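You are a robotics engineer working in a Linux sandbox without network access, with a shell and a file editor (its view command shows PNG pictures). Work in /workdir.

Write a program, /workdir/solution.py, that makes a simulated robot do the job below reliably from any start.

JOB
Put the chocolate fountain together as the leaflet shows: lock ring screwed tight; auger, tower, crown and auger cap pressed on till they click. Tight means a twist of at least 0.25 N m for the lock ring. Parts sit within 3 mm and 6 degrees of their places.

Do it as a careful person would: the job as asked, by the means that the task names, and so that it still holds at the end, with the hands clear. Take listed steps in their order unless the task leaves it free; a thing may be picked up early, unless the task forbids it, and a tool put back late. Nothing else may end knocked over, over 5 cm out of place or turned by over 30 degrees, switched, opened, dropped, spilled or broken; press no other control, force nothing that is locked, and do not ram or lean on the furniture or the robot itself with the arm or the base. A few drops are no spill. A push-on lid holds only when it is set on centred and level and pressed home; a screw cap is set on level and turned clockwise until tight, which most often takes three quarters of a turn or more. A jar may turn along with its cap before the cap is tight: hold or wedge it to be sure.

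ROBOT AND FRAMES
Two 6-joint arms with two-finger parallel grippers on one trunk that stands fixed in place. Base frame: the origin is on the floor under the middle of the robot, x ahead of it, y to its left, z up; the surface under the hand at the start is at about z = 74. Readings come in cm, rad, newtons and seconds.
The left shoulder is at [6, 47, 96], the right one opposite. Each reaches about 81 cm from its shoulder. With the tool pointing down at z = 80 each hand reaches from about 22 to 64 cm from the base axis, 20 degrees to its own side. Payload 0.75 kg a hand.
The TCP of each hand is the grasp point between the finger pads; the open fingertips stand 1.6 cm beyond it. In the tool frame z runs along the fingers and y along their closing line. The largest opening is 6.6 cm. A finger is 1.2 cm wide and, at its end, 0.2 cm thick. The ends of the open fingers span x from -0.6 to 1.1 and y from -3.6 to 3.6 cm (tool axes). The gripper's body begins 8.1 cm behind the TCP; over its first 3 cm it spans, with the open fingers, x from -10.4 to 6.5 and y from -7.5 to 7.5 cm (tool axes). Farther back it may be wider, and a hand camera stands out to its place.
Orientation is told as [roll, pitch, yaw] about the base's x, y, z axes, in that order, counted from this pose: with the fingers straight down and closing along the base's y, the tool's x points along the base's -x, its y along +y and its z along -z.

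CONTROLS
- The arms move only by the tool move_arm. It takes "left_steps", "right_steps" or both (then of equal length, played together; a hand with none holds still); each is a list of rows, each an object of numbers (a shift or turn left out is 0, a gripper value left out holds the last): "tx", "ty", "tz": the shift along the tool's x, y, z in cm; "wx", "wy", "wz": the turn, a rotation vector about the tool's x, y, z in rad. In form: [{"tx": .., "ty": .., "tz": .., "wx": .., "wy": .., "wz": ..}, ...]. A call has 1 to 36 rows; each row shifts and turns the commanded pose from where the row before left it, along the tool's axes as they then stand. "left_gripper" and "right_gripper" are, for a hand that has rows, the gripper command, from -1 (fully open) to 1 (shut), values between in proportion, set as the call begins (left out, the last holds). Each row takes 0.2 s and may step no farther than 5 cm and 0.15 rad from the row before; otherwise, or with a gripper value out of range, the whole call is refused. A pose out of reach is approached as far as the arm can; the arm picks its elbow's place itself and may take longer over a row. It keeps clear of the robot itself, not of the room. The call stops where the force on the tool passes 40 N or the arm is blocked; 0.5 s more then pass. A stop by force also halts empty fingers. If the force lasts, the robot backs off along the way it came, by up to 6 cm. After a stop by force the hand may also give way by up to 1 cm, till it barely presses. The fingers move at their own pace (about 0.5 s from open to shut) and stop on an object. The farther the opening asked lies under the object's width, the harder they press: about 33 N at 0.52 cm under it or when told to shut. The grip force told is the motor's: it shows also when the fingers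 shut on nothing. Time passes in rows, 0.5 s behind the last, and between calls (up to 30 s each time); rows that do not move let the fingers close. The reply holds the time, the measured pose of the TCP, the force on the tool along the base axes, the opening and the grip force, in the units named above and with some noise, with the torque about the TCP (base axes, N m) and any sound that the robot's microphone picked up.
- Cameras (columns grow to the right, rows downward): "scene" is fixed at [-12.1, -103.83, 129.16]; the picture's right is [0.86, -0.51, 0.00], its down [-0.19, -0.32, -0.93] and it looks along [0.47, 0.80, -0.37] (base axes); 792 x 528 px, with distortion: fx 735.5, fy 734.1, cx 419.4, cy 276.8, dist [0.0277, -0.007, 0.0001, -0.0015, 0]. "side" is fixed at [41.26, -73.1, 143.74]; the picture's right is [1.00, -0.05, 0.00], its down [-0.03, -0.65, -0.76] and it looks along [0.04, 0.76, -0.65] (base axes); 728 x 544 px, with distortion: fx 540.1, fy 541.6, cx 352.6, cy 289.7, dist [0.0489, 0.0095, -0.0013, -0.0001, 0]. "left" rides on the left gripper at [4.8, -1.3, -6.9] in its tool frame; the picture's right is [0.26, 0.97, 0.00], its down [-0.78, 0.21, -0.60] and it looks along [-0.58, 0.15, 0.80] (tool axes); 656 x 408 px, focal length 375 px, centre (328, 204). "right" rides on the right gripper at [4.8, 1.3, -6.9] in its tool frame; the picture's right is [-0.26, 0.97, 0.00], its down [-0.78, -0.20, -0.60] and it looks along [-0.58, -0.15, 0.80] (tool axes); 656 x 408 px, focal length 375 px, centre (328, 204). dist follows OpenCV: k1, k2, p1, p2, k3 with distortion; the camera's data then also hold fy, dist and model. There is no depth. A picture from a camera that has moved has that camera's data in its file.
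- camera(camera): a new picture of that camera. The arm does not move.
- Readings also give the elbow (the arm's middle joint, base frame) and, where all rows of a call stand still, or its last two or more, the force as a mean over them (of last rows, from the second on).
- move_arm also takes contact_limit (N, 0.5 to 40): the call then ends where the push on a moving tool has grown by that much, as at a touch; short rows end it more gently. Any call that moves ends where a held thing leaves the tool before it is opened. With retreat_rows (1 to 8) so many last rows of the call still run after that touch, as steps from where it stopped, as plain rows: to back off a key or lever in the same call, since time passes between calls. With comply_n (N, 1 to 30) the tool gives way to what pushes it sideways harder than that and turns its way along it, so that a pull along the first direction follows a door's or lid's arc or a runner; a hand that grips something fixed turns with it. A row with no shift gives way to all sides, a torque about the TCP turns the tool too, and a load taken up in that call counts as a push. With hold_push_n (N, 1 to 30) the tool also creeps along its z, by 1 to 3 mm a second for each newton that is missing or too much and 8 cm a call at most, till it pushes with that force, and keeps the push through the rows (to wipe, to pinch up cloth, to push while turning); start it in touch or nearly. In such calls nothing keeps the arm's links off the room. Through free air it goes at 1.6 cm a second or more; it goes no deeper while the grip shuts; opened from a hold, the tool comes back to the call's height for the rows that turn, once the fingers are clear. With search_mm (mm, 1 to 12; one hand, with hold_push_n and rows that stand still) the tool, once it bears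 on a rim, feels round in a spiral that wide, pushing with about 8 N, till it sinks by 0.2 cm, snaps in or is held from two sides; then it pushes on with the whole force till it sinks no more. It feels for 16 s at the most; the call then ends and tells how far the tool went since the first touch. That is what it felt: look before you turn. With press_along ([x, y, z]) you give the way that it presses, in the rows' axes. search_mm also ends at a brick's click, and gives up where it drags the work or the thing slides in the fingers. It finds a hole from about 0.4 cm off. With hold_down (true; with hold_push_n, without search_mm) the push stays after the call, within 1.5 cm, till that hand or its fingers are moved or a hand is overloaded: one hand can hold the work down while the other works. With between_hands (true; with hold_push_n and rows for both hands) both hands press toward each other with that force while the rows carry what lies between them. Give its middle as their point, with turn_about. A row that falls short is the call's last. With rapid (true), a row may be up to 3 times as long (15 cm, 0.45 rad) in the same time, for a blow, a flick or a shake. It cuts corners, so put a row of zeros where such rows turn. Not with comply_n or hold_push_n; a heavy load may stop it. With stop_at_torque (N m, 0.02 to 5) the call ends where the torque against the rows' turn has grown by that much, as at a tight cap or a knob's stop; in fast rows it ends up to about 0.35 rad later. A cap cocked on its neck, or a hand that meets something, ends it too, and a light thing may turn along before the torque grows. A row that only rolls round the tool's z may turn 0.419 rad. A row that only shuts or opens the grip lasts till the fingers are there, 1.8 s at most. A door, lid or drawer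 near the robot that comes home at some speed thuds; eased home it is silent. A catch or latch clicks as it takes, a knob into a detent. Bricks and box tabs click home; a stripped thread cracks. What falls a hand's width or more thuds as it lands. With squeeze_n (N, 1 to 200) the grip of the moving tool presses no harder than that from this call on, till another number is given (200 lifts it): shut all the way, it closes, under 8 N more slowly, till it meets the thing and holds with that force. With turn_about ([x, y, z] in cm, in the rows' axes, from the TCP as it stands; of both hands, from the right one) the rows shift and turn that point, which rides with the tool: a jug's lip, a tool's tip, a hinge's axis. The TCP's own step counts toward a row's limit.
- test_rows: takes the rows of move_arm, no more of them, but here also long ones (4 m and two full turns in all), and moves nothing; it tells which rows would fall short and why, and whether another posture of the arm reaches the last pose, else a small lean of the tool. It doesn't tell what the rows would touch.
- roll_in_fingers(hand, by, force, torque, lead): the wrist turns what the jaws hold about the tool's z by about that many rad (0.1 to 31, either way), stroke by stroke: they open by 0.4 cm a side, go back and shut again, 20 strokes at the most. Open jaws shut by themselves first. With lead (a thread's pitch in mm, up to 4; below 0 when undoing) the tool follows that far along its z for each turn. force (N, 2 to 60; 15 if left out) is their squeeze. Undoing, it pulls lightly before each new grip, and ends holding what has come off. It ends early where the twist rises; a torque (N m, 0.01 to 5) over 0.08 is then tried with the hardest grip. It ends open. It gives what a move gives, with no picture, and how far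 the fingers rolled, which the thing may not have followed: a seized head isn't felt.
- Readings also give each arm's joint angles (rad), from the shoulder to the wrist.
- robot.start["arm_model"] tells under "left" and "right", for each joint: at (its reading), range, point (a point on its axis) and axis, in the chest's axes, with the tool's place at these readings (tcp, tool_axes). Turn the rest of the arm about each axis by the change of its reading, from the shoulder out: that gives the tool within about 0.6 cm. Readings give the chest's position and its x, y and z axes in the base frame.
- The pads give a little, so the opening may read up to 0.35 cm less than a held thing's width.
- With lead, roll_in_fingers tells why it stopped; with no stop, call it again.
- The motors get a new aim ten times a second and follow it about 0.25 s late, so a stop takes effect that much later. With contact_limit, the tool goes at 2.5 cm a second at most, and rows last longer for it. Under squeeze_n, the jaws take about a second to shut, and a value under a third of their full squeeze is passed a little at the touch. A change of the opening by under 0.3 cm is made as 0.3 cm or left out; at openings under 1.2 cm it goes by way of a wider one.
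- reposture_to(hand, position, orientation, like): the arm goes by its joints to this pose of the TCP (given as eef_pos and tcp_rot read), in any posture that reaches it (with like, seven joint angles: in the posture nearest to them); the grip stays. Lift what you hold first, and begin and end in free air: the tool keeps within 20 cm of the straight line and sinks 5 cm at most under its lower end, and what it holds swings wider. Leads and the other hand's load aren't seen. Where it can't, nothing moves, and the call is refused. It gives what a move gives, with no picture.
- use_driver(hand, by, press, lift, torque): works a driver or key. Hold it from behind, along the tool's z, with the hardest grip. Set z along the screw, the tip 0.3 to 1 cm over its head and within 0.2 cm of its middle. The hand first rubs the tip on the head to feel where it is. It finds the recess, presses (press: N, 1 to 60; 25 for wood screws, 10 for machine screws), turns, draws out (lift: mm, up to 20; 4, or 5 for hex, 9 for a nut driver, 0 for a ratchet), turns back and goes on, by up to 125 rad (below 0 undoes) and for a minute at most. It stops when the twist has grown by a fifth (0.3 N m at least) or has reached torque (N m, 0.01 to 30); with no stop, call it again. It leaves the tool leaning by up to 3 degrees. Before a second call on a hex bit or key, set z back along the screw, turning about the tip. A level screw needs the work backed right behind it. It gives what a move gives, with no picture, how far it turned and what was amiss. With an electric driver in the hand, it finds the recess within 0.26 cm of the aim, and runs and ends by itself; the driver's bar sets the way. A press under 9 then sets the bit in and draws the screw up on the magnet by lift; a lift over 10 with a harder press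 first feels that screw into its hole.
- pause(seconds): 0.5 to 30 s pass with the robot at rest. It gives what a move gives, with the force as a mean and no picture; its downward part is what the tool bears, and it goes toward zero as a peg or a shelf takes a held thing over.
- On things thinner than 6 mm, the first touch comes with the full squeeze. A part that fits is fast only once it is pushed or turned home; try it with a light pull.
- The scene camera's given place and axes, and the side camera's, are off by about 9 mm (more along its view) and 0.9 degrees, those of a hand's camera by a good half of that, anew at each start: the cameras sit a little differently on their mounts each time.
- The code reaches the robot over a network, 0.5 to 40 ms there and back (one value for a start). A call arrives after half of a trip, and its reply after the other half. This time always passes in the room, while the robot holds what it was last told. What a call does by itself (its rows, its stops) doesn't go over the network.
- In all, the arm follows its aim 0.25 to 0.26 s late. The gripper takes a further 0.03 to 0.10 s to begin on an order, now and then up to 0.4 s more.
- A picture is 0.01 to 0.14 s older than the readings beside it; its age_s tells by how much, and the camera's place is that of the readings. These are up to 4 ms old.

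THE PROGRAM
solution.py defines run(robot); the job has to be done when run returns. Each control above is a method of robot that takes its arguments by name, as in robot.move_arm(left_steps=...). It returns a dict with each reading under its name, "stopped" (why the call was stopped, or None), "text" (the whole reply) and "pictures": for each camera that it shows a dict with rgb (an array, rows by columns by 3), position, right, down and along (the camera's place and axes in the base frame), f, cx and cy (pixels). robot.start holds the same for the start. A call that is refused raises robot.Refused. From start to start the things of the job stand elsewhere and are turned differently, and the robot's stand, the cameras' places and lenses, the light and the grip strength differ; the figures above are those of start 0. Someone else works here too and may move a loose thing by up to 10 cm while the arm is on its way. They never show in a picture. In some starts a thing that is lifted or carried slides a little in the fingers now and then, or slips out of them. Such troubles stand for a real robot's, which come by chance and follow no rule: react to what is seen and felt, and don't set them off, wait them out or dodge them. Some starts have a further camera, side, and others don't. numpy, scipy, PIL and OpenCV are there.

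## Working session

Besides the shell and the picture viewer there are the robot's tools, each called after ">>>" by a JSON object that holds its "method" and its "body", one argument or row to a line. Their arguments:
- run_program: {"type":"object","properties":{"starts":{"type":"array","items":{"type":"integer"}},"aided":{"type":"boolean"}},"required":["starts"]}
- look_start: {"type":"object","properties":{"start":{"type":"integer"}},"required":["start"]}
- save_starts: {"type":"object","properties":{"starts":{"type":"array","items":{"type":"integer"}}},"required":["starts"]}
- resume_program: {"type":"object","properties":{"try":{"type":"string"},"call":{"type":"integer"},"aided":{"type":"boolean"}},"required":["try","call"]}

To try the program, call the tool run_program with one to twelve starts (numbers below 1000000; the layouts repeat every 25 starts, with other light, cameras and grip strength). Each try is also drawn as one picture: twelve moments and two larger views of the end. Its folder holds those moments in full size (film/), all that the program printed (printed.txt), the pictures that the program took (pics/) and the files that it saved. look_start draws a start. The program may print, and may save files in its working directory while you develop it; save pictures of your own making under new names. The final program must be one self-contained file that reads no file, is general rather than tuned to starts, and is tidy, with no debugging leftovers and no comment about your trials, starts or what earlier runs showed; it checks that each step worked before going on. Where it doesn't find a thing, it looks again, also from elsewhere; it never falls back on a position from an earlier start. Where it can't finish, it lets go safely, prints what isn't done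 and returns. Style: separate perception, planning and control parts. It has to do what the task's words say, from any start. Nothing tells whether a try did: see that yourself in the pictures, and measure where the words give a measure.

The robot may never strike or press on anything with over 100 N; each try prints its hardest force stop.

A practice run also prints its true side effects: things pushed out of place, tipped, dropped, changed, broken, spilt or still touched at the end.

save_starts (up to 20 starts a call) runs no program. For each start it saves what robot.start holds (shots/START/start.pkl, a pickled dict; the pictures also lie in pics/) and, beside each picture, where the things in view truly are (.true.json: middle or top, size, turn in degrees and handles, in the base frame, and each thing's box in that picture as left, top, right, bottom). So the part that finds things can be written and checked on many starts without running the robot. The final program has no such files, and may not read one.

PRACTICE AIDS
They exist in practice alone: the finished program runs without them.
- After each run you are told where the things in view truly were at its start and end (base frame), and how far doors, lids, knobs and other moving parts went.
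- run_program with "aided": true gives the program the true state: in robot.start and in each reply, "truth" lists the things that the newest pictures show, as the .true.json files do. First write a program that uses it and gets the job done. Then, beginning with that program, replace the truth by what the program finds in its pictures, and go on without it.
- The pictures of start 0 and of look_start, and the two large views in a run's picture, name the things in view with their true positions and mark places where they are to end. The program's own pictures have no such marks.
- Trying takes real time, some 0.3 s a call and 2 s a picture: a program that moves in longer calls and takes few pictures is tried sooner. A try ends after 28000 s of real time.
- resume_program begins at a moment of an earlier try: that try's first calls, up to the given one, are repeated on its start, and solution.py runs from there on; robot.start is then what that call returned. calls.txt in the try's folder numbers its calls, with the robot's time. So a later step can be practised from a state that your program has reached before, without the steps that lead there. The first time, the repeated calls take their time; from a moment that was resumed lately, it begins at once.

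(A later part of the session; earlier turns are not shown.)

```bash
cd /workdir; cat src/1_base.py src/5_job.py
```

```text
"""Puts the chocolate fountain together with two arms.

Perception  fits the parts' outlines to the hand cameras' pictures. One Kalman filter holds
            the parts' poses and the errors of both arms, which it learns along the way.
Planning    picks grasps, viewpoints and paths that are in reach and clear of everything.
Control     moves the soft arms joint by joint against their friction, and presses.
Job         goes through the leaflet's steps and checks each before it begins the next.

Lengths are in cm, angles in rad, and poses are 4 x 4 matrices in the base frame.
"""
import copy
import heapq
import itertools
from dataclasses import dataclass

import cv2
import numpy as np
from scipy.ndimage import distance_transform_edt, grey_closing, grey_opening
from scipy.spatial import cKDTree
from scipy.spatial.transform import Rotation

TABLE = 74.0
HANDS = ("left", "right")
SIDE = {"left": 1.0, "right": -1.0}
OTHER = {"left": "right", "right": "left"}
X, Y, Z = np.eye(3)
DOWNWARD = np.diag([-1.0, 1.0, -1.0])
DEG = np.pi / 180


class Setback(Exception):
    """A step went wrong in a way that a fresh attempt may mend."""


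# ======================================================================================
# Geometry
# ======================================================================================

def norm(v):
    return float(np.linalg.norm(v))


def unit(v):
    return np.asarray(v, float) / np.linalg.norm(v, axis=-1, keepdims=True)


def skew(v):
    return np.array([[0, -v[2], v[1]], [v[2], 0, -v[0]], [-v[1], v[0], 0]])


def rotation(vector):
    return cv2.Rodrigues(np.asarray(vector, float))[0]


def rotation_vector(matrix):
    return Rotation.from_matrix(matrix).as_rotvec()


def rotation_onto(a, b):
    """The smallest rotation that takes direction a to direction b."""
    axis = skew(a) @ b
    if norm(axis) < 1e-9:
        return np.eye(3) if a @ b > 0 else rotation(np.pi * unit(skew(a) @ [0.6, 0.8, 0.1]))
    return rotation(unit(axis) * np.arctan2(norm(axis), a @ b))


def frame(position=(0, 0, 0), axes=np.eye(3)):
    pose = np.eye(4)
    pose[:3, :3], pose[:3, 3] = axes, position
    return pose


def inverse(pose):
    return frame(-pose[:3, 3] @ pose[:3, :3], pose[:3, :3].T)


def apply(pose, points):
    return np.asarray(points) @ pose[:3, :3].T + pose[:3, 3]


def shifted(pose, shift):
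    return frame(pose[:3, 3] + shift, pose[:3, :3])


def spun(pose, angle):
    return pose @ frame(axes=rotation(angle * Z))


def backed(tool, distance):
    return shifted(tool, -distance * tool[:3, 2])


def nudged(pose, change):
    """The pose shifted by change[:3] and turned about its own origin by change[3:]."""
    return frame(pose[:3, 3] + change[:3], rotation(change[3:]) @ pose[:3, :3])


def difference(pose, other):
    """The change that takes other to pose."""
    return np.r_[pose[:3, 3] - other[:3, 3], rotation_vector(pose[:3, :3] @ other[:3, :3].T)]


def upright_on(goal, pose):
    """The goal, turned about its own z axis so as to be nearest to a pose."""
    return frame(goal[:3, 3], rotation_onto(pose[:3, 2], goal[:3, 2]) @ pose[:3, :3])


def leaning(azimuth, tilt):
    """Tool axes that lean from straight down toward an azimuth, the hand camera underneath."""
    return rotation(azimuth * Z) @ rotation(-tilt * Y) @ DOWNWARD


def circles(outline, count):
    """Points on the circles that (radius, height) pairs sweep about the z axis."""
    angle = np.arange(count) * 2 * np.pi / count
    return np.array([(r * np.cos(a), r * np.sin(a), z) for r, z in outline for a in angle])


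# ======================================================================================
# The parts
# ======================================================================================

class Shape:
    """A turned part. Its outline runs clockwise as (radius, height, shows as a crease)."""

    CELL = 0.1
    PHASES = (0.0,)

    def __init__(self, colour, outline, bulk=0.0):
        outline = np.array(outline, float)
        self.colour, self.bulk = colour, bulk
        self.corners, self.creases = outline[:, :2], outline[:, 2] > 0
        self.sides = np.roll(self.corners, -1, 0) - self.corners
        self.normals = unit(self.sides[:, ::-1] * [-1, 1])
        self.radius, self.height = self.corners.max(0)
        self.middle, self.end_for_end = Z * self.height / 2, frame(Z * self.height, DOWNWARD)
        self.size = np.hypot(self.radius, self.height / 2)
        skin = np.array([corner + side * u for corner, side in zip(self.corners, self.sides)
                         for u in np.arange(0, 1, 1.5 / max(norm(side), 1.5))])
        self.surface = circles(skin + [bulk, 0], int(6 + 2 * self.radius))
        areas = np.cumsum(np.linalg.norm(self.sides, axis=1) * (self.corners[:, 0] + self.sides[:, 0] / 2))
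        side, u = np.divmod(np.interp(np.arange(0.5, 80) / 80, np.r_[0, areas / areas[-1]], range(len(areas) + 1)), 1)
        side, angle = side.astype(int), np.arange(80) * 2.4
        r, z = (self.corners[side] + u[:, None] * self.sides[side] - 0.12 * self.normals[side]).T
        self.inside = np.c_[r * np.cos(angle), r * np.sin(angle), z]
        self.hull = circles(cv2.convexHull(self.corners.astype(np.float32))[:, 0] + [bulk, 0], 16)
        solid = np.ones((450, 220), np.uint8)
        cv2.fillPoly(solid, [np.round((self.corners + [0, 12]) / self.CELL).astype(np.int32)], 0)
        self.distances = distance_transform_edt(solid) * self.CELL - bulk

    def distance(self, points):
        """Distance from points in the part's frame to the part."""
        column = np.minimum(np.hypot(points[:, 0], points[:, 1]) / self.CELL + 0.5, 219)
        row = np.clip((points[:, 2] + 12) / self.CELL + 0.5, 0, 449)
        return self.distances[row.astype(int), column.astype(int)]

    def contour(self, eye, spacing):
        """Points and tangents of the silhouettes and creases that face an eye."""
        reach, azimuth = np.hypot(eye[0], eye[1]) + 1e-9, np.arctan2(eye[1], eye[0])
        rows = []
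        for i, (r, z) in enumerate(self.corners):
            before, after = self.normals[i - 1], self.normals[i]
            if r > 0:
                angle = np.linspace(0, 2 * np.pi, max(20, int(2 * np.pi * r / spacing)), endpoint=False)
                first, second = (n[0] * (reach * np.cos(angle) - r) + n[1] * (eye[2] - z) > 0
                                 for n in (before, after))
                convex = before[0] * after[1] < before[1] * after[0]
                keep = ((first != second) & convex) | (first & second & self.creases[i])
                rows += [(r, z, a, 0, 0, 1) for a in angle[keep]]
            grazing = (after[0] * r - after[1] * (eye[2] - z)) / (max(after[0], 1e-9) * reach)
            if after[0] > 0.05 and abs(grazing) < 1:
                count = int(norm(self.sides[i]) / spacing)
                rows += [(*(self.corners[i] + self.sides[i] * (k + 0.5) / count),
                          sign * np.arccos(grazing), after[1], -after[0], 0)
                         for k in range(count) for sign in (1, -1)]
        r, z, angle, outward, upward, around = np.array(rows).reshape(-1, 6).T
        cos, sin = np.cos(angle + azimuth), np.sin(angle + azimuth)
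        return (np.c_[r * cos, r * sin, z],
                np.c_[outward * cos - around * sin, outward * sin + around * cos, upward])

    def hides(self, points, eye, skip):
        """Whether the part lies between each point and the eye, all in its frame."""
        length = np.linalg.norm(eye - points, axis=1, keepdims=True)
        ray = (eye - points) / length
        nr, nz = self.normals.T
        level = (self.normals * self.corners).sum(1)
        start, rate = level - nz * points[:, 2:], -nz * ray[:, 2:]
        a = nr ** 2 * (ray[:, :2] ** 2).sum(1)[:, None] - rate ** 2
        b = nr ** 2 * (ray[:, :2] * points[:, :2]).sum(1)[:, None] - start * rate
        c = nr ** 2 * (points[:, :2] ** 2).sum(1)[:, None] - start ** 2
        root = np.sqrt(np.maximum(b * b - a * c, 0))
        hidden = np.zeros(len(points), bool)
        for sign in (1, -1):
            t = (sign * root - b) / np.where(abs(a) < 1e-12, 1e-12, a)
            r = np.hypot(points[:, :1] + t * ray[:, :1], points[:, 1:2] + t * ray[:, 1:2])
            z = points[:, 2:] + t * ray[:, 2:]
            along = ((r - self.corners[:, 0]) * self.sides[:, 0]
                     + (z - self.corners[:, 1]) * self.sides[:, 1]) / (self.sides ** 2).sum(1)
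            hidden |= ((t > skip) & (t < length) & (along >= 0) & (along <= 1)
                       & (abs(nr * r + nz * z - level) < 1e-4)).any(1)
        return hidden


class Auger(Shape):
    """A shaft with a right-handed flight. How it is turned about its axis is tried out at each sight."""

    PHASES = np.arange(6) * np.pi / 3
    SHAFT, RIM, PITCH, THICKNESS, SPAN = 0.42, 0.93, 1.718, 0.1, (1.85, 13.85)

    def contour(self, eye, spacing):
        points, tangents = super().contour(eye, spacing)
        slope = self.PITCH / (2 * np.pi)
        angle = np.arange(*np.divide(self.SPAN, slope), 1.5 * spacing / self.RIM)
        outward = np.c_[np.cos(angle), np.sin(angle), 0 * angle]
        rim, onward = self.RIM * outward + slope * angle[:, None] * Z, np.cross(Z, outward) * self.RIM + slope * Z
        upper = (((eye - rim) * outward).sum(1) > 0) != (((eye - rim) * np.cross(outward, onward)).sum(1) > 0)
        rim[:, 2] += self.THICKNESS * (upper - 0.5)
        aside = abs(rim @ unit(np.cross(Z, eye) + 1e-9)) > self.SHAFT + 0.05
        return np.vstack([points, rim[aside]]), np.vstack([tangents, unit(onward[aside])])

    def hides(self, points, eye, skip):
        path = points[:, None] + unit(eye - points)[:, None] * np.arange(0.25, 3.5, 0.2)[:, None]
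        turns = np.floor(path[..., 2] / self.PITCH - np.unwrap(np.arctan2(path[..., 1], path[..., 0])) / (2 * np.pi))
        within = ((np.hypot(path[..., 0], path[..., 1]) < self.RIM)
                  & (path[..., 2] > self.SPAN[0]) & (path[..., 2] < self.SPAN[1]))
        crossing = (turns[:, 1:] != turns[:, :-1]) & within[:, 1:] & within[:, :-1]
        return super().hides(points, eye, skip) | crossing.any(1)


def tier(bore, collar, height, dome):
    return Shape("steel", [(bore, dome[0][1] - 0.25, 1), (bore, height, 1), (collar, height, 1),
                           (collar, dome[0][1], 1), *[(r, z, 0) for r, z in dome[1:]],
                           (dome[0][0], 0, 1), (dome[0][0] - 0.3, 0, 0)])


SHAPES = {
    "base": Shape("maroon", [(0, 8.7, 0), (0.5, 8.7, 0), (0.5, 9.89, 1), (0.62, 10, 0), (0.97, 10, 1),
                             (1.07, 9.88, 1), (1.07, 8.72, 1), (1.42, 8.72, 0), (1.48, 8.59, 0),
                             (1.48, 6.17, 1), (5.38, 6.17, 1), (5.38, 5.85, 0), (6.45, 5.53, 0),
                             (6.84, 5.07, 0), (6.98, 4.17, 0), (7.4, 0.52, 0), (7.25, 0, 0), (0, 0, 0)]),
    "basin": Shape("steel", [(1.57, 0, 1), (1.57, 0.41, 1), (5.5, 0.41, 1), (8.53, 2.6, 1),
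                             (8.53, 4, 1), (8.8, 4, 1), (8.8, 2.39, 1), (5.52, 0, 1)]),
    "large tier": tier(2.14, 2.51, 3.5, [(6.81, 2.37), (3.3, 2.24), (4.2, 2.0), (5.3, 1.6), (6.2, 0.92)]),
    "medium tier": tier(1.82, 2.19, 3.1, [(5.36, 1.97), (2.8, 1.88), (3.4, 1.7), (4.2, 1.34), (4.92, 0.75)]),
    "small tier": tier(1.5, 1.86, 2.7, [(4.02, 1.6), (2.25, 1.53), (2.7, 1.37), (3.25, 1.06), (3.72, 0.6)]),
    "tower": Shape("steel", [(1.13, 0, 1), (1.13, 13.5, 1), (1.45, 13.46, 1), (1.45, 10.83, 1),
                             (1.76, 10.82, 1), (1.76, 7.54, 1), (2.08, 7.53, 1), (2.08, 4.06, 1),
                             (2.42, 4.05, 1), (2.42, 0, 1)]),
    "crown": Shape("gold", [(1.52, 0, 1), (1.52, 0.96, 0), (1.14, 0.96, 1), (1.14, 1.32, 1), (2.44, 1.82, 1),
                            (2.44, 2.6, 1), (2.68, 2.6, 1), (2.68, 1.7, 1), (1.8, 1.15, 1), (1.8, 0, 1)]),
    "lock ring": Shape("black", [(1.53, 0, 1), (1.53, 1.4, 1), (2.46, 1.4, 1), (2.46, 0, 1)]),
    "sealing ring": Shape("red", [(1.6, 0, 1), (1.6, 0.8, 1), (2.27, 0.8, 1), (2.27, 0, 1)]),
    "auger cap": Shape("black", [(0, 1.8, 0), (0.99, 1.8, 0), (1.15, 1.69, 0), (1.21, 1.55, 0),
                                 (1.21, 0, 1), (0.49, 0, 0), (0.4, 0.11, 1), (0.4, 1.0, 0), (0, 1.0, 0)]),
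    "block": Shape("gold", [(0, 1.8, 0), (3, 1.8, 0), (3, 0, 0), (0, 0, 0)], bulk=1.2),
    "auger": Auger("steel", [(0, 16.6, 0), (0.28, 16.6, 0), (0.38, 16.5, 0), (0.38, 14.3, 0), (0.42, 14, 0),
                             (0.42, 1.8, 0), (0.45, 1.4, 0), (0.45, 0.06, 0), (0.39, 0, 0), (0, 0, 0)], bulk=0.55),
}


# ======================================================================================
# The robot's build
# ======================================================================================

FOCAL, CENTRE, PICTURE = 375.1, np.array([327.5, 203.5]), (408, 656)
OPENING = 6.6
FINGERTIP = 1.6
FINGER_EDGES = np.array([[(-1.94, 0.485, -3.27), (-0.16, -0.012, 1.59)],
                         [(-0.16, -0.01, 1.59), (0.8, -0.015, 1.59)],
                         [(0.805, 0.206, 1.59), (1.583, 1.887, -2.27)]])
FINGER = np.array([[(-0.16, 0, 1.6), (0.8, 0, 1.6), (0.8, 0.2, 1.6), (-0.16, 0.2, 1.6)],
                   [(-2.6, 0.6, -5), (3.2, 0.6, -5), (2.9, 3.0, -5), (-2.0, 3.0, -5)]])


def slab(x, y, z):
    return np.array([[(x[0], y[0], level), (x[1], y[0], level), (x[1], y[1], level), (x[0], y[1], level)]
                     for level in z], float)


GRIPPER = [slab((-2.6, 3.0), (-6.3, 6.3), (-5, -8)), slab((-2.8, 2.8), (-7.5, 7.5), (-8, -11.3)),
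           slab((4.0, 6.5), (-2.6, 2.6), (-6.2, -9.5)), slab((-11, -6), (-2.6, 2.6), (-9.5, -13.6)),
           slab((-6, 3.2), (-3, 3), (-11.3, -14.5)), slab((-3, 3), (-3.2, 3.2), (-14.5, -22))]


def fingers(width):
    return [FINGER * [1, side, 1] + side * Y * width / 2 for side in (1, -1)]


def shell(solid, spacing):
    """Points that cover a solid given as two facing quadrilaterals."""
    def steps(a, b):
        return np.linspace(0, 1, int(norm(a - b) / spacing) + 2)
    points = []
    for u in steps(solid[0, 0], solid[1, 0]):
        a, b, c, d = solid[0] + u * (solid[1] - solid[0])
        points += [a + v * (b - a) + w * (d - a + v * (a - b + c - d))
                   for v in steps(a, b) for w in steps(a, d) if {u, v, w} & {0, 1}]
    return np.array(points)


GRIPPER_POINTS = np.vstack([shell(solid, 2.6) for solid in GRIPPER])
FINGER_POINTS = shell(FINGER, 1.3)


def nominal_mount(hand):
    """The hand camera's pose in the tool's frame, as drawn."""
    along = unit([-0.577, 0.1528 * SIDE[hand], 0.8023])
    right = unit([0.256 * SIDE[hand], 0.9667, 0])
    return frame([4.8, -1.3 * SIDE[hand], -6.9], np.array([right, np.cross(along, right), along]).T)


class Chain:
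    """Kinematics of one arm."""

    UPPER_ARM, FOREARM, HAND = np.array([5.955, 0, 30.0]), 30.0, 19.97
    LOW = np.array([-3.054, -1.815, 0.22, -3.054, -1.83, -3.054])
    HIGH = np.array([3.054, 1.22, 3.1, 3.054, 2.19, 3.054])
    FLANGE = rotation(np.pi / 2 * Y)
< truncated lines 319-633 >
...elf.planner.grasps(step) or self.planner.shifts(step)
        if not grasps:
            self.scene.terrain.clear_around(apply(self.model.pose(step.name), SHAPES[step.name].inside), 10, 4)
            grasps = self.planner.grasps(step) or self.planner.shifts(step)
        return grasps

    def take(self, step, grasps):
        """Closes a hand on the part by the best of some grasps."""
        name, model = step.name, self.model
        self.reach_for(step, grasps)
        closed = self.arm.grip(step.shut)
        if not closed or not self.arm.holds(step.grip) or self.arm.width > self.grasp.hold.width + 0.6:
            self.scene.doubtful.add(name)
            raise Setback(f"the fingers have missed the {name}")
        pose = upright_on(model.pose(name), self.arm.pose @ self.grasp.rider)
        model.place(name, self.grasp.hand, pose,
                    Scene.about_grip(inverse(self.arm.pose) @ pose, spread_of((0.15, 0.1, 0.15), (0.03, 0.05, 0.03))))

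    def lift(self, name):
        """Lifts the part, and makes sure that it has come along."""
        arm, hand, start = self.arm, self.grasp.hand, self.arm.pose
        arm.slide(None, shifted(start, Z * LIFT))
        for _ in range(3):
            if self.scout.look(hand, [name]).get(name) is not False:
                return
            self.model.loosen(name, 3 * self.scene.disturbance(name))
        arm.slide(None, start, free=False)
        self.let_go(name, None)
        self.scene.lose(name)
        raise Setback(f"the {name} is not seen between the fingers")

    def let_go(self, name, parent):
        pose = self.model.pose(name)
        self.arm.grip(self.grasp.hold.opening)
        self.model.place(name, parent, pose, spread_of((0.06, 0.06, 0.2), 0.015))
        self.scout.back_off(self.grasp.hand)

    def put_down(self, name):
        """Takes the part off the fountain, if it is over it, and sets it on a free spot of the table."""
        model, arm, hand = self.model, self.arm, self.grasp.hand
        offset = model.pose(name)[:3, 3] - model.pose("base")[:3, 3]
        rise = self.planner.top(name) + 2 - offset[2]
        if norm(offset[:2]) < 3 and rise > 1:
            arm.slide(model.local(name), shifted(model.pose(name), Z * rise), free=False)
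        self.scout.go_home(OTHER[hand])
        for rest, above in itertools.islice(self.planner.free_places(hand, self.scout.room(hand)), 8):
            if self.scout.visit(hand, above):
                self.scout.look(hand, [name])
                goal = shifted(upright_on(rest, model.pose(name)), -0.2 * Z)
                arm.slide(model.local(name), goal, pace=0.6, free=False)
                return self.let_go(name, None)
        raise Setback(f"there is no place to put the {name} down")

    # ---------------------------------------------------------------- putting a part on

    def bring(self, step):
        """Lifts the part and holds it over the fountain's axis."""
        name, model, arm, hand = step.name, self.model, self.arm, self.grasp.hand
        self.clicks = self.rig.clicks
        self.lift(name)
        arrivals = self.planner.arrivals(step, hand, model.local(name), self.grasp.hold.opening, Room(self.scene, hand))
        cost, arrival = min(arrivals, key=lambda item: item[0], default=(np.inf, None))
        if cost == np.inf:
            raise Setback(f"the {name} sits awkwardly in the fingers")
        self.scout.travel(hand, arrival)
        self.check(step)
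        self.watch(step, *step.gates[0], aside=np.pi / 2)
        self.check(step)
        arm.slide(model.local(name), self.level(name, "base", self.planner.top(name) + 1))
        self.check(step)

    def lower(self, step, host, height):
        """Takes the part along the axis to a height, in strides, and backs up where it catches."""
        name, model, arm = step.name, self.model, self.arm
        for _ in range(4):
            arm.settle(model.local(name), self.centred(name, host), 0.15, 0.5, 1 * DEG, 3)
            while True:
                goal = max(height, self.height(name, host) - self.STRIDE)
                arm.slide(model.local(name), self.level(name, host, goal), pace=0.8)
                self.scout.look(self.grasp.hand, [name, host])
                if self.height(name, host) > goal + 0.7:
                    break
                if self.height(name, host) < height + 0.3 or goal == height:
                    return
            arm.slide(model.local(name), self.level(name, host, self.height(name, host) + 0.7), pace=0.8)
            self.check(step)
        raise Setback(f"the {name} catches on its way down")

    def thread(self, step, host, height):
        """Takes the part through a tight spot."""
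        name, model, arm = step.name, self.model, self.arm
        for asides in ([0], [], [1.5, 0], [0.8], [-0.8], [1.5, 0], [0.8], [-0.8]):
            for aside in asides:
                self.watch(step, host, height, aside)
                self.check(step)
            self.lower(step, host, height + self.HOVER)
            self.check(step)
            arm.settle(model.local(name), self.level(name, host, height + self.HOVER), 0.08, 0.25, tries=4)
            arm.slide(model.local(name), self.level(name, host, height - 0.8), pace=0.3, free=False)
            self.check(step)
            if not self.is_past(step, host, height):
                arm.sweep(model.local(name), self.level(name, host, height - 0.7))
                self.check(step)
            if self.is_past(step, host, height):
                return
            arm.slide(model.local(name), self.level(name, host, height + self.HOVER), pace=0.8, free=False)
        raise Setback(f"the {name} does not go on")

    def set_down(self, step):
        """Lowers a part onto its seat, and eases it home where it sticks, as long as the hand has room for that."""
        name, model, arm = step.name, self.model, self.arm
        for attempt in range(4):
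            seat, room = self.level(name, step.host, step.seat - 0.2), Room(self.scene, arm.hand)
            if any(room.body(q) < 0.05 for q in model.line(arm.hand, arm.q, model.local(name), seat, 0.5) or []):
                return
            if attempt:
                arm.sweep(model.local(name), self.level(name, step.host, step.seat - 0.3 * attempt))
            arm.slide(model.local(name), seat, pace=0.5, free=False)
            self.check(step)
            if self.height(name, step.host) < step.seat + 0.2:
                return

    def press(self, step, point):
        """Bears on a point of the tool, harder and harder, till the part clicks."""
        pushes = self.arm.press(point)
        while not self.is_fast(step) and next(pushes, False):
            self.scout.feel()
        self.arm.relax()

    def press_in_grip(self, step):
        name, model = step.name, self.model
        if not self.is_fast(step):
            self.arm.slide(model.local(name), self.level(name, step.host, step.seat), pace=0.3, free=False)
        self.press(step, apply(model.local(name), Z * self.grasp.hold.height))
        self.check(step)

    def press_from_above(self, step):
        """Pushes a part home with the fingertips, where it might slip through a grip."""
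        self.reach_for(step, self.planner.prods(step), short=0.5)
        grasp = self.grasp
        goal = shifted(spun(self.model.pose(step.name), grasp.spin), -0.25 * Z)
        self.arm.slide(grasp.rider, goal, pace=0.3, free=False)
        self.press(step, np.array([0.8, 0, FINGERTIP]))
        self.scout.back_off(grasp.hand)
        self.arm.grip(OPENING)

    def stroke(self, step, home, room):
        """Turns the lock ring as far as the arm goes, leading a base that has crept back home. Tells of a stop."""
        name, model, arm = step.name, self.model, self.arm
        rider, shift = model.local(name), np.clip(home - model.pose("base")[:3, 3], -0.6, 0.6)
        path = self.planner.arc(arm.hand, arm.q, rider, self.centred(name), -1, room, shift)
        arm.push(4, rider[:3, 3], rows=2)
        stopped = (arm.twist > 0.45
                   or not arm.follow(path, free=False, force=4, point=rider[:3, 3], stop_at_torque=0.2)
                   or arm.twist > 0.45)
        arm.relax()
        model.loosen("base", spread_of((0.15, 0.15, 0), 0))
        self.check(step)
        return stopped

    def regrip(self, name, room, stopped, share):
        """Opens the fingers, turns them back by a share of the arm's range, and closes them on the ring again."""
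        model, arm, grasp = self.model, self.arm, self.grasp
        posture, rider, goal = arm.q, model.local(name), self.centred(name)
        arm.grip(grasp.hold.width + 1.3)
        if stopped:  # a stop leaves the aim unknown, and a swing sets it anew
            arm.swing(posture)
        back = self.planner.arc(arm.hand, arm.q, grasp.rider, goal, 1, room)
        arm.follow(back[:int(share * len(back)) + 2])
        arm.settle(grasp.rider, goal, 0.12, 0.12, 1 * DEG, 4)
        arm.grip(0)
        rider = inverse(arm.pose) @ upright_on(goal, arm.pose @ rider)
        rider[1, 3] = 0  # the fingers centre themselves on the ring
        model.place(name, arm.hand, arm.pose @ rider, spread_of(0.05, 0.01))

    def screw(self, step):
        """Turns the lock ring down stroke by stroke until it is tight."""
        name, model, arm, hand = step.name, self.model, self.arm, self.grasp.hand
        turning = [q for way in (1, -1) for q in self.planner.arc(
            hand, arm.q, self.grasp.rider, self.centred(name), way, Room(self.scene, hand))[::-3]]
        self.scout.watch(OTHER[hand], self.centred(name)[:3, 3], [name, "base"], [arm.q] + turning, 0.0)
        self.check(step)
        room, home, twists = self.scout.room(hand), model.pose("base")[:3, 3], []
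        for _ in range(40):
            stopped = self.stroke(step, home, room)
            seated = stopped and self.height(name, "base") < step.seat + 0.15
            self.regrip(name, room, stopped, 0.5 if seated else 1)
            if seated:
                twists.append(arm.wrench(model.local(name), self.centred(name)))
                self.tight = twists[-1] > AMPLE_TWIST or sum(twist > LEAST_TWIST for twist in twists) >= 2
            if self.tight:
                return

    # ---------------------------------------------------------------- the steps

    def put_on(self, step):
        """Takes the part through its gates, and on into its seat if the same grip will do."""
        name, was_on = step.name, self.is_past(step, *step.gates[-1])
        self.take(step, self.ways_to_take(step))
        if not self.is_past(step, *step.gates[0]):
            self.bring(step)
        for _ in range(2):
            for gate in step.gates:
                if not self.is_past(step, *gate):
                    self.thread(step, *gate)
            if step.finish == "rest":
                self.set_down(step)
            elif step.finish == "click" and not step.prod:
                self.press_in_grip(step)
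            elif step.finish == "screw" and was_on:
                self.screw(step)
            if self.is_past(step, *step.gates[-1]):
                return self.let_go(name, "base")
        raise Setback(f"the {name} does not stay on")

    def locate(self, name):
        """Makes sure that the places of a part and of the base are known, and looks for whatever else is in doubt."""
        for other in ["base", name, *self.scene.doubtful]:
            if other not in self.model.parents or other in self.scene.doubtful:
                if not self.scout.find(other) and other in (name, "base"):
                    raise Setback(f"the {other} is nowhere to be seen")

    def make_ready(self, step):
        """Finds a part, and moves it aside while that can be done if the fountain is going to cut it off."""
        self.locate(step.name)
        if self.planner.is_cut_off(step):
            self.take(step, self.planner.shifts(step))
            self.lift(step.name)
            self.put_down(step.name)

    def mount(self, step):
        """Takes a step on from where its part is now, and checks the outcome."""
        name, scene = step.name, self.scene
        self.locate(name)
        if not self.is_past(step, *step.gates[-1]) and (step.prod or step.finish == "screw"):
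            self.put_on(step)
            self.check(step)
        if not (self.is_seated(step) and self.is_fast(step)):
            if step.prod and self.is_past(step, *step.gates[-1]):
                self.press_from_above(step)
            else:
                self.put_on(step)
            if not self.check(step):
                scene.doubtful.add(name)
                raise Setback(f"the {name} is not to be seen on the fountain")
            if not self.is_seated(step):
                self.inspect(step)
        if not (self.is_seated(step) and self.is_fast(step)):
            raise Setback(f"the {name} is not home")
        scene.fix(name, self.level(name, step.host, step.seat))

    def free_hands(self, step):
        """Gets the hands free after a setback in a step."""
        name, scout = step.name, self.scout
        if self.model.parents.get(name) in HANDS and not self.arm.holds(step.grip):
            self.scene.lose(name)
        if self.model.parents.get(name) in HANDS:
            self.arm.relax()
            if self.is_past(step, *step.gates[-1]):
                return self.let_go(name, "base")
            return self.put_down(name)
        for hand, arm in self.arms.items():
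            if arm.width < OPENING - 0.2 or scout.room(hand).clearance(arm.q, arm.width) < 1.5:
                arm.grip(max(arm.width, self.grasp.hold.opening if self.grasp else OPENING))
                scout.back_off(hand)

    def withdraw(self, step):
        for hand in HANDS:
            self.scout.go_home(hand)

    def accomplish(self, action, step, attempts):
        """Tries an action for a step, freeing the hands after each setback. Tells whether it has worked."""
        self.clicks = self.rig.clicks
        for _ in range(attempts):
            try:
                if self.upset:
                    self.free_hands(self.upset)
                self.upset = None
                action(step)
                return True
            except (Setback, self.rig.robot.Refused) as setback:
                print(f"{step.name}: {setback}")
                self.planner.failures += [self.grasp] * bool(self.grasp)
                self.upset = self.upset or step
        return False

    def run(self):
        self.scout.survey()
        for step in STEPS:
            self.accomplish(self.make_ready, step, 2)
        for step in STEPS:
            if not self.accomplish(self.mount, step, 14):
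                break
        self.accomplish(self.withdraw, step, 4)
        undone = [step.name for step in STEPS if step.name not in self.scene.fixed]
        print("Not put on: " + ", ".join(undone) if undone else "The fountain is put together.")


def run(robot):
    Job(robot).run()
```

>>> {"method": "run_program", "body": {
  "starts": [15,16,17,18,19,20,21,22,23,24]
}}

```text
start 15: the program ran to its end; ended at 714 s after 712 calls; force stops 0; side effects: none; picture: runs/046_start15/film.png
truly, at the start (base frame, cm): fountain base middle [54.2, -1.8, 79.0], turned -93.0 degrees; fountain basin middle [44.9, 21.1, 76.0], turned 73.0 degrees; sealing ring middle [34.7, 2.1, 74.4], turned -30.0 degrees; large tier middle [34.7, -15.6, 75.8], turned -74.0 degrees; medium tier middle [66.8, -27.2, 75.5], turned 39.0 degrees; small tier middle [32.5, -31.3, 75.3], turned -80.0 degrees; lock ring middle [55.3, 43.4, 74.7], turned 117.0 degrees; auger middle [47.1, 40.8, 82.8], turned 83.0 degrees; fountain tower middle [49.5, -36.2, 76.2], turned 1.0 degrees; fountain crown middle [50.8, -16.1, 75.3], turned 80.0 degrees; auger cap middle [35.3, 40.6, 74.9], turned -73.0 degrees; auger block middle [47.1, 40.8, 74.9], turned -97.0 degrees; fountain leaflet middle [80.0, 7.7, 87.3], turned -91.0 degrees
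truly, at the end (base frame, cm): fountain base middle [54.1, -2.0, 79.0], turned -95.0 degrees; fountain basin middle [54.2, -2.1, 82.2], turned 51.0 degrees; sealing ring middle [54.1, -2.1, 81.0], turned -48.0 degrees; large tier middle [54.1, -2.0, 86.5], turned -106.0 degrees; medium tier middle [54.2, -2.0, 90.2], turned 62.0 degrees; small tier middle [54.2, -2.0, 93.7], turned 53.0 degrees; lock ring middle [54.1, -2.0, 82.1], turned 180.0 degrees; auger middle [54.1, -2.0, 90.9], turned 53.0 degrees; fountain tower middle [54.1, -2.0, 89.6], turned -138.0 degrees; fountain crown middle [54.1, -2.0, 96.7], turned 91.0 degrees; auger cap middle [54.1, -2.0, 99.1], turned 138.0 degrees; basket slat middle [43.5, -45.7, 76.4], turned 0.0 degrees; basket slat middle [43.5, -48.9, 76.4], turned 0.0 degrees; basket slat middle [43.5, -52.1, 76.4], turned 0.0 degrees; slat block middle [43.5, -50.5, 74.9], turned -90.0 degrees; auger block middle [47.1, 40.9, 74.9], turned -97.0 degrees
The fountain is put together.

start 16: the program ran to its end; ended at 649 s after 635 calls; force stops 0; side effects: none; picture: runs/046_start16/film.png
truly, at the start (base frame, cm): fountain base middle [50.8, 8.5, 79.0], turned 7.0 degrees; fountain basin middle [37.0, 31.0, 76.0], turned 80.0 degrees; sealing ring middle [51.9, 33.0, 74.4], turned -147.0 degrees; large tier middle [34.0, -16.0, 75.8], turned 99.0 degrees; medium tier middle [51.0, -9.3, 75.5], turned 9.0 degrees; small tier middle [38.1, -36.2, 75.3], turned -11.0 degrees; lock ring middle [56.8, 41.7, 74.7], turned -162.0 degrees; auger middle [47.7, 46.2, 82.8], turned 78.0 degrees; fountain tower middle [48.7, -30.7, 76.2], turned 89.0 degrees; fountain crown middle [35.9, -1.8, 75.3], turned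 67.0 degrees; auger cap middle [32.4, 12.8, 74.9], turned -1.0 degrees
truly, at the end (base frame, cm): fountain base middle [49.5, 7.9, 79.0], turned -5.0 degrees; fountain basin middle [49.4, 8.0, 82.2], turned 51.0 degrees; sealing ring middle [49.5, 8.0, 81.0], turned 161.0 degrees; large tier middle [49.4, 8.0, 86.5], turned 76.0 degrees; medium tier middle [49.5, 8.0, 90.2], turned 15.0 degrees; small tier middle [49.5, 7.9, 93.7], turned 148.0 degrees; lock ring middle [49.5, 7.9, 82.1], turned 49.0 degrees; auger middle [49.5, 7.9, 90.9], turned 36.0 degrees; fountain tower middle [49.5, 7.9, 89.6], turned -128.0 degrees; fountain crown middle [49.5, 7.9, 96.7], turned 56.0 degrees; auger cap middle [49.5, 7.9, 99.1], turned 33.0 degrees; basket slat middle [43.5, -45.7, 76.4], turned 0.0 degrees; basket slat middle [43.5, -48.9, 76.4], turned 0.0 degrees; basket slat middle [43.5, -52.1, 76.4], turned 0.0 degrees; slat block middle [43.5, -50.5, 74.9], turned -90.0 degrees; basket slat middle [43.5, -55.3, 76.4], turned 0.0 degrees
The fountain is put together.

start 17: the program ran to its end; ended at 662 s after 633 calls; force stops 0; side effects: none; picture: runs/046_start17/film.png
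truly, at the start (base frame, cm): fountain base middle [34.1, 8.0, 79.0], turned -10.0 degrees; fountain basin middle [36.8, 40.5, 76.0], turned -176.0 degrees; sealing ring middle [57.1, 30.1, 74.4], turned 104.0 degrees; large tier middle [39.1, -13.0, 75.8], turned 99.0 degrees; medium tier middle [52.7, 6.7, 75.5], turned 103.0 degrees; small tier middle [34.9, -29.1, 75.3], turned -113.0 degrees; lock ring middle [34.4, 24.3, 74.7], turned -76.0 degrees; auger middle [60.1, 43.4, 82.8], turned 54.0 degrees; fountain tower middle [52.1, -29.0, 76.2], turned -23.0 degrees; fountain crown middle [52.4, -14.3, 75.3], turned -93.0 degrees; auger cap middle [49.2, 43.8, 74.9], turned 102.0 degrees
truly, at the end (base frame, cm): fountain base middle [34.0, 8.0, 79.0], turned -11.0 degrees; fountain basin middle [34.1, 8.0, 82.2], turned 162.0 degrees; sealing ring middle [34.1, 8.0, 81.0], turned 67.0 degrees; large tier middle [34.0, 8.0, 86.5], turned 118.0 degrees; medium tier middle [34.1, 7.9, 90.2], turned 136.0 degrees; small tier middle [34.1, 8.0, 93.7], turned -108.0 degrees; lock ring middle [34.0, 8.0, 82.1], turned -92.0 degrees; auger middle [34.0, 8.0, 90.9], turned 12.0 degrees; fountain tower middle [34.0, 8.0, 89.6], turned -128.0 degrees; fountain crown middle [34.0, 8.0, 96.7], turned -64.0 degrees; auger cap middle [34.0, 8.0, 99.1], turned 59.0 degrees; basket slat middle [43.5, -40.7, 76.4], turned 0.0 degrees; basket slat middle [43.5, -43.9, 76.4], turned 0.0 degrees; basket slat middle [43.5, -47.1, 76.4], turned 0.0 degrees; basket slat middle [43.5, -50.3, 76.4], turned 0.0 degrees; slat block middle [43.5, -45.5, 74.9], turned -90.0 degrees
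The fountain is put together.

start 18: the program ran to its end; ended at 1198 s after 1033 calls; force stops 0; side effects: none; picture: runs/046_start18/film.png
truly, at the start (base frame, cm): fountain base middle [53.0, 9.7, 79.0], turned 29.0 degrees; fountain basin middle [41.3, 38.0, 76.0], turned -93.0 degrees; sealing ring middle [59.2, 24.5, 74.4], turned 93.0 degrees; large tier middle [42.0, -13.4, 75.8], turned 108.0 degrees; medium tier middle [62.6, -7.4, 75.5], turned 90.0 degrees; small tier middle [35.3, -29.3, 75.3], turned 167.0 degrees; lock ring middle [36.2, 8.4, 74.7], turned -67.0 degrees; auger middle [60.0, 49.1, 82.8], turned 101.0 degrees; fountain tower middle [64.7, -23.1, 76.2], turned 87.0 degrees; fountain crown middle [56.9, -18.7, 75.3], turned -1.0 degrees; auger cap middle [47.5, 50.4, 74.9], turned -109.0 degrees; basket slat middle [48.5, -50.3, 76.4], turned 0.0 degrees; basket slat middle [48.5, -47.1, 76.4], turned 0.0 degrees; basket slat middle [48.5, -43.9, 76.4], turned 0.0 degrees; slat block middle [48.5, -45.5, 74.9], turned -90.0 degrees; basket slat middle [48.5, -40.7, 76.4], turned 0.0 degrees
truly, at the end (base frame, cm): fountain base middle [52.9, 9.5, 79.0], turned 26.0 degrees; fountain basin middle [52.8, 9.5, 82.2], turned -113.0 degrees; sealing ring middle [52.8, 9.6, 81.0], turned 115.0 degrees; large tier middle [52.9, 9.5, 86.5], turned 128.0 degrees; medium tier middle [52.8, 9.5, 90.2], turned 169.0 degrees; small tier middle [46.2, -17.8, 75.3], turned 6.0 degrees; lock ring middle [52.9, 9.5, 82.1], turned -81.0 degrees; auger middle [52.9, 9.5, 90.9], turned 58.0 degrees; fountain tower middle [52.9, 9.5, 89.6], turned -98.0 degrees; fountain crown middle [56.9, -18.7, 75.3], turned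 -1.0 degrees; auger cap middle [47.5, 50.4, 74.9], turned -109.0 degrees; basket slat middle [48.5, -40.7, 76.4], turned 0.0 degrees; basket slat middle [48.5, -43.9, 76.4], turned 0.0 degrees; basket slat middle [48.5, -47.1, 76.4], turned 0.0 degrees; basket slat middle [48.5, -50.3, 76.4], turned 0.0 degrees; slat block middle [48.5, -45.5, 74.9], turned -90.0 degrees
medium tier: the medium tier sits awkwardly in the fingers
medium tier: the medium tier sits awkwardly in the fingers
medium tier: the medium tier sits awkwardly in the fingers
medium tier: the medium tier sits awkwardly in the fingers
medium tier: the medium tier sits awkwardly in the fingers
medium tier: the medium tier sits awkwardly in the fingers
small tier: the small tier sits awkwardly in the fingers
small tier: the small tier sits awkwardly in the fingers
small tier: the small tier sits awkwardly in the fingers
small tier: the small tier sits awkwardly in the fingers
small tier: the small tier sits awkwardly in the fingers
small tier: the small tier sits awkwardly in the fingers
small tier: the small tier sits awkwardly in the fingers
small tier: the small tier sits awkwardly in the fingers
small tier: the small tier sits awkwardly in the fingers
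small tier: the small tier sits awkwardly in the fingers
small tier: the small tier has slipped out of the fingers
small tier: the small tier sits awkwardly in the fingers
small tier: the small tier sits awkwardly in the fingers
small tier: the base is not where it should be
Not put on: small tier, crown, auger cap

start 19: the program ran to its end; ended at 1131 s after 1023 calls; force stops 0; side effects: none; picture: runs/046_start19/film.png
truly, at the start (base frame, cm): fountain base middle [53.8, 7.2, 79.0], turned 103.0 degrees; fountain basin middle [36.5, 44.7, 76.0], turned 104.0 degrees; sealing ring middle [51.6, 24.9, 74.4], turned -144.0 degrees; large tier middle [35.2, -4.9, 75.8], turned 95.0 degrees; medium tier middle [50.3, -15.9, 75.5], turned -76.0 degrees; small tier middle [35.9, -21.2, 75.3], turned 157.0 degrees; lock ring middle [36.0, 9.2, 74.7], turned -71.0 degrees; auger middle [54.0, 41.4, 82.8], turned 104.0 degrees; fountain tower middle [69.7, -19.8, 76.2], turned -25.0 degrees; fountain crown middle [41.4, -36.9, 75.3], turned 178.0 degrees; auger cap middle [28.9, 17.1, 74.9], turned -71.0 degrees; auger block middle [54.0, 41.4, 74.9], turned -76.0 degrees; fountain leaflet middle [75.6, 14.3, 87.3], turned -93.0 degrees
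truly, at the end (base frame, cm): fountain base middle [53.3, 7.2, 79.0], turned 103.0 degrees; fountain basin middle [53.3, 7.3, 82.2], turned 70.0 degrees; sealing ring middle [53.3, 7.3, 81.0], turned -154.0 degrees; large tier middle [53.3, 7.2, 86.5], turned 127.0 degrees; medium tier middle [53.3, 7.3, 90.2], turned -72.0 degrees; small tier middle [53.3, 7.2, 93.7], turned 24.0 degrees; lock ring middle [53.3, 7.2, 82.1], turned -73.0 degrees; auger middle [53.3, 7.2, 90.9], turned 61.0 degrees; fountain tower middle [53.3, 7.2, 89.6], turned -124.0 degrees; fountain crown middle [53.3, 7.2, 96.7], turned -134.0 degrees; auger cap middle [53.3, 7.2, 99.1], turned 38.0 degrees; basket slat middle [43.5, -45.7, 76.4], turned 0.0 degrees; basket slat middle [43.5, -48.9, 76.4], turned 0.0 degrees; basket slat middle [43.5, -52.1, 76.4], turned 0.0 degrees; slat block middle [43.5, -50.5, 74.9], turned -90.0 degrees; basket slat middle [43.5, -55.3, 76.4], turned 0.0 degrees
tower: the tower sits awkwardly in the fingers
small tier: the small tier sits awkwardly in the fingers
small tier: the small tier sits awkwardly in the fingers
small tier: the small tier sits awkwardly in the fingers
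small tier: the small tier sits awkwardly in the fingers
small tier: the small tier sits awkwardly in the fingers
small tier: the small tier sits awkwardly in the fingers
small tier: the small tier sits awkwardly in the fingers
small tier: the small tier sits awkwardly in the fingers
small tier: the small tier sits awkwardly in the fingers
small tier: the small tier sits awkwardly in the fingers
small tier: the small tier sits awkwardly in the fingers
small tier: the small tier sits awkwardly in the fingers
The fountain is put together.

start 20: the program ran to its end; ended at 1104 s after 985 calls; force stops 0; side effects: none; picture: runs/046_start20/film.png
truly, at the start (base frame, cm): fountain base middle [48.8, 12.1, 79.0], turned -83.0 degrees; fountain basin middle [38.9, 32.4, 76.0], turned 89.0 degrees; sealing ring middle [66.3, 36.2, 74.4], turned -19.0 degrees; large tier middle [36.0, -6.6, 75.8], turned 100.0 degrees; medium tier middle [54.4, -5.7, 75.5], turned -11.0 degrees; small tier middle [30.5, -22.7, 75.3], turned 4.0 degrees; lock ring middle [46.0, 52.4, 74.7], turned 155.0 degrees; auger middle [58.7, 44.6, 82.8], turned 107.0 degrees; fountain tower middle [49.8, -23.6, 76.2], turned 79.0 degrees; fountain crown middle [33.4, 7.1, 75.3], turned -62.0 degrees; auger cap middle [28.4, 45.4, 74.9], turned -1.0 degrees; auger block middle [58.7, 44.6, 74.9], turned -73.0 degrees
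truly, at the end (base frame, cm): fountain base middle [48.5, 12.0, 79.0], turned -87.0 degrees; fountain basin middle [48.4, 12.1, 82.2], turned 61.0 degrees; sealing ring middle [48.5, 12.1, 81.0], turned -92.0 degrees; large tier middle [48.5, 12.1, 86.5], turned 63.0 degrees; medium tier middle [48.5, 12.0, 90.2], turned -2.0 degrees; small tier middle [48.5, 12.0, 93.7], turned -22.0 degrees; lock ring middle [48.5, 12.0, 82.1], turned 98.0 degrees; auger middle [48.5, 12.0, 90.9], turned 66.0 degrees; fountain tower middle [48.5, 12.0, 89.6], turned -124.0 degrees; fountain crown middle [48.5, 12.0, 96.7], turned -81.0 degrees; auger cap middle [48.5, 12.0, 99.1], turned 94.0 degrees; basket slat middle [43.5, -40.7, 76.4], turned 0.0 degrees; basket slat middle [43.5, -43.9, 76.4], turned 0.0 degrees; basket slat middle [43.5, -47.1, 76.4], turned 0.0 degrees; basket slat middle [43.5, -50.3, 76.4], turned 0.0 degrees; slat block middle [43.5, -45.5, 74.9], turned -90.0 degrees
small tier: the small tier sits awkwardly in the fingers
small tier: the small tier sits awkwardly in the fingers
small tier: the small tier sits awkwardly in the fingers
small tier: the small tier sits awkwardly in the fingers
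small tier: the small tier sits awkwardly in the fingers
small tier: the small tier sits awkwardly in the fingers
small tier: the small tier sits awkwardly in the fingers
small tier: the small tier sits awkwardly in the fingers
small tier: the small tier sits awkwardly in the fingers
small tier: the small tier sits awkwardly in the fingers
small tier: the small tier sits awkwardly in the fingers
small tier: the small tier sits awkwardly in the fingers
The fountain is put together.

start 21: the program ran to its end; ended at 734 s after 743 calls; force stops 0; side effects: none; picture: runs/046_start21/film.png
truly, at the start (base frame, cm): fountain base middle [52.9, 1.1, 79.0], turned -4.0 degrees; fountain basin middle [39.6, 24.7, 76.0], turned -24.0 degrees; sealing ring middle [56.6, 17.8, 74.4], turned -39.0 degrees; large tier middle [35.2, -7.6, 75.8], turned 88.0 degrees; medium tier middle [63.5, -35.5, 75.5], turned -107.0 degrees; small tier middle [38.4, -35.1, 75.3], turned 125.0 degrees; lock ring middle [69.3, 36.3, 74.7], turned -98.0 degrees; auger middle [51.6, 42.8, 82.8], turned 73.0 degrees; fountain tower middle [52.4, -23.7, 76.2], turned -6.0 degrees; fountain crown middle [30.7, -22.5, 75.3], turned -14.0 degrees; auger cap middle [44.0, 42.8, 74.9], turned -67.0 degrees; auger block middle [51.6, 42.8, 74.9], turned -107.0 degrees
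truly, at the end (base frame, cm): fountain base middle [51.5, 0.5, 79.0], turned -18.0 degrees; fountain basin middle [51.6, 0.6, 82.2], turned -46.0 degrees; sealing ring middle [51.6, 0.6, 81.0], turned -48.0 degrees; large tier middle [51.6, 0.5, 86.5], turned 116.0 degrees; medium tier middle [51.5, 0.6, 90.2], turned -64.0 degrees; small tier middle [51.5, 0.6, 93.7], turned 156.0 degrees; lock ring middle [51.5, 0.5, 82.1], turned -149.0 degrees; auger middle [51.5, 0.5, 90.9], turned 29.0 degrees; fountain tower middle [51.5, 0.5, 89.6], turned -125.0 degrees; fountain crown middle [51.5, 0.5, 96.7], turned -59.0 degrees; auger cap middle [51.5, 0.5, 99.1], turned -114.0 degrees; basket slat middle [43.5, -45.7, 76.4], turned 0.0 degrees; basket slat middle [43.5, -48.9, 76.4], turned 0.0 degrees; basket slat middle [43.5, -52.1, 76.4], turned 0.0 degrees; slat block middle [43.5, -50.5, 74.9], turned -90.0 degrees; basket slat middle [43.5, -55.3, 76.4], turned 0.0 degrees
sealing ring: the sealing ring is not home
The fountain is put together.

start 22: the program ran to its end; ended at 698 s after 673 calls; force stops 0; side effects: none; picture: runs/046_start22/film.png
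truly, at the start (base frame, cm): fountain base middle [38.6, 6.8, 79.0], turned -109.0 degrees; fountain basin middle [36.5, 30.2, 76.0], turned 88.0 degrees; sealing ring middle [53.3, 21.4, 74.4], turned 145.0 degrees; large tier middle [35.1, -16.2, 75.8], turned 12.0 degrees; medium tier middle [54.8, -14.6, 75.5], turned 95.0 degrees; small tier middle [44.4, -31.3, 75.3], turned -115.0 degrees; lock ring middle [33.6, 49.9, 74.7], turned -14.0 degrees; auger middle [50.4, 39.7, 82.8], turned 82.0 degrees; fountain tower middle [70.3, -22.8, 76.2], turned 12.0 degrees; fountain crown middle [53.1, 5.7, 75.3], turned 93.0 degrees; auger cap middle [53.4, 30.7, 74.9], turned -37.0 degrees; auger block middle [50.4, 39.7, 74.9], turned -98.0 degrees
truly, at the end (base frame, cm): fountain base middle [38.6, 6.8, 79.0], turned -113.0 degrees; fountain basin middle [38.6, 6.9, 82.2], turned 56.0 degrees; sealing ring middle [38.6, 6.8, 81.0], turned 109.0 degrees; large tier middle [38.6, 6.8, 86.5], turned -5.0 degrees; medium tier middle [38.6, 6.8, 90.2], turned 122.0 degrees; small tier middle [38.6, 6.8, 93.7], turned -69.0 degrees; lock ring middle [38.6, 6.8, 82.1], turned -86.0 degrees; auger middle [38.6, 6.8, 90.9], turned 35.0 degrees; fountain tower middle [38.6, 6.8, 89.6], turned -111.0 degrees; fountain crown middle [38.6, 6.8, 96.7], turned 131.0 degrees; auger cap middle [38.6, 6.8, 99.1], turned -84.0 degrees; basket slat middle [43.5, -45.7, 76.4], turned 0.0 degrees; basket slat middle [43.5, -48.9, 76.4], turned 0.0 degrees; basket slat middle [43.5, -52.1, 76.4], turned 0.0 degrees; slat block middle [43.5, -50.5, 74.9], turned -90.0 degrees; basket slat middle [43.5, -55.3, 76.4], turned 0.0 degrees
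tower: the tower sits awkwardly in the fingers
tower: the tower is not where it was
The fountain is put together.

start 23: the program ran to its end; ended at 692 s after 656 calls; force stops 0; side effects: none; picture: runs/046_start23/film.png
truly, at the start (base frame, cm): fountain base middle [46.9, 8.7, 79.0], turned -78.0 degrees; fountain basin middle [37.1, 33.9, 76.0], turned 173.0 degrees; sealing ring middle [32.4, 15.1, 74.4], turned 120.0 degrees; large tier middle [35.2, -17.3, 75.8], turned 75.0 degrees; medium tier middle [58.7, -13.0, 75.5], turned 17.0 degrees; small tier middle [35.9, -34.1, 75.3], turned -149.0 degrees; lock ring middle [52.5, 29.6, 74.7], turned 31.0 degrees; auger middle [54.5, 42.7, 82.8], turned 107.0 degrees; fountain tower middle [61.8, -29.3, 76.2], turned 37.0 degrees; fountain crown middle [46.8, -32.5, 75.3], turned -132.0 degrees; auger cap middle [54.5, 52.6, 74.9], turned -160.0 degrees; auger block middle [54.5, 42.7, 74.9], turned -73.0 degrees; basket slat middle [43.5, -45.7, 76.4], turned 0.0 degrees
truly, at the end (base frame, cm): fountain base middle [46.8, 8.8, 79.0], turned -79.0 degrees; fountain basin middle [46.8, 8.8, 82.2], turned 160.0 degrees; sealing ring middle [46.9, 8.7, 81.0], turned 127.0 degrees; large tier middle [46.9, 8.8, 86.5], turned 52.0 degrees; medium tier middle [46.8, 8.7, 90.2], turned 43.0 degrees; small tier middle [46.8, 8.8, 93.7], turned -3.0 degrees; lock ring middle [46.8, 8.8, 82.1], turned 3.0 degrees; auger middle [46.8, 8.8, 90.9], turned 71.0 degrees; fountain tower middle [46.8, 8.8, 89.6], turned -116.0 degrees; fountain crown middle [46.8, 8.8, 96.7], turned -94.0 degrees; auger cap middle [46.8, 8.8, 99.1], turned 155.0 degrees; basket slat middle [43.5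, -45.7, 76.4], turned 0.0 degrees; basket slat middle [43.5, -48.9, 76.4], turned 0.0 degrees; basket slat middle [43.5, -52.1, 76.4], turned 0.0 degrees; slat block middle [43.5, -50.5, 74.9], turned -90.0 degrees; basket slat middle [43.5, -55.3, 76.4], turned 0.0 degrees
The fountain is put together.

start 24: the program ran to its end; ended at 670 s after 659 calls; force stops 0; side effects: none; picture: runs/046_start24/film.png
truly, at the start (base frame, cm): fountain base middle [35.2, 13.0, 79.0], turned 179.0 degrees; fountain basin middle [46.6, 33.9, 76.0], turned 92.0 degrees; sealing ring middle [61.2, 35.3, 74.4], turned 17.0 degrees; large tier middle [36.3, -5.8, 75.8], turned 107.0 degrees; medium tier middle [53.1, -5.7, 75.5], turned -97.0 degrees; small tier middle [35.8, -25.3, 75.3], turned 9.0 degrees; lock ring middle [48.5, 16.3, 74.7], turned 170.0 degrees; auger middle [47.3, 55.2, 82.8], turned 60.0 degrees; fountain tower middle [53.3, -22.5, 76.2], turned 64.0 degrees; fountain crown middle [55.5, 7.4, 75.3], turned -88.0 degrees; auger cap middle [66.5, 51.8, 74.9], turned 117.0 degrees; auger block middle [47.3, 55.2, 74.9], turned -120.0 degrees; basket slat middle [43.5, -35.7, 76.4], turned 0.0 degrees; fountain leaflet middle [78.9, 16.4, 87.3], turned -85.0 degrees; basket slat middle [43.5, -38.9, 76.4], turned 0.0 degrees
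truly, at the end (base frame, cm): fountain base middle [35.2, 13.0, 79.0], turned 175.0 degrees; fountain basin middle [35.2, 13.1, 82.2], turned 58.0 degrees; sealing ring middle [35.2, 13.0, 81.0], turned -17.0 degrees; large tier middle [35.2, 13.0, 86.5], turned 113.0 degrees; medium tier middle [35.2, 13.0, 90.2], turned -81.0 degrees; small tier middle [35.2, 13.1, 93.7], turned 144.0 degrees; lock ring middle [35.2, 13.0, 82.1], turned -113.0 degrees; auger middle [35.2, 13.0, 90.9], turned 2.0 degrees; fountain tower middle [35.2, 13.0, 89.6], turned -106.0 degrees; fountain crown middle [35.2, 13.0, 96.7], turned -83.0 degrees; auger cap middle [35.2, 13.0, 99.1], turned 69.0 degrees; basket slat middle [43.5, -38.9, 76.4], turned 0.0 degrees; basket slat middle [43.5, -42.1, 76.4], turned 0.0 degrees; basket slat middle [43.5, -35.7, 76.4], turned 0.0 degrees; basket slat middle [43.5, -45.3, 76.4], turned 0.0 degrees; slat block middle [43.5, -40.5, 74.9], turned -90.0 degrees
medium tier: the medium tier is not seen between the fingers
The fountain is put together.
```

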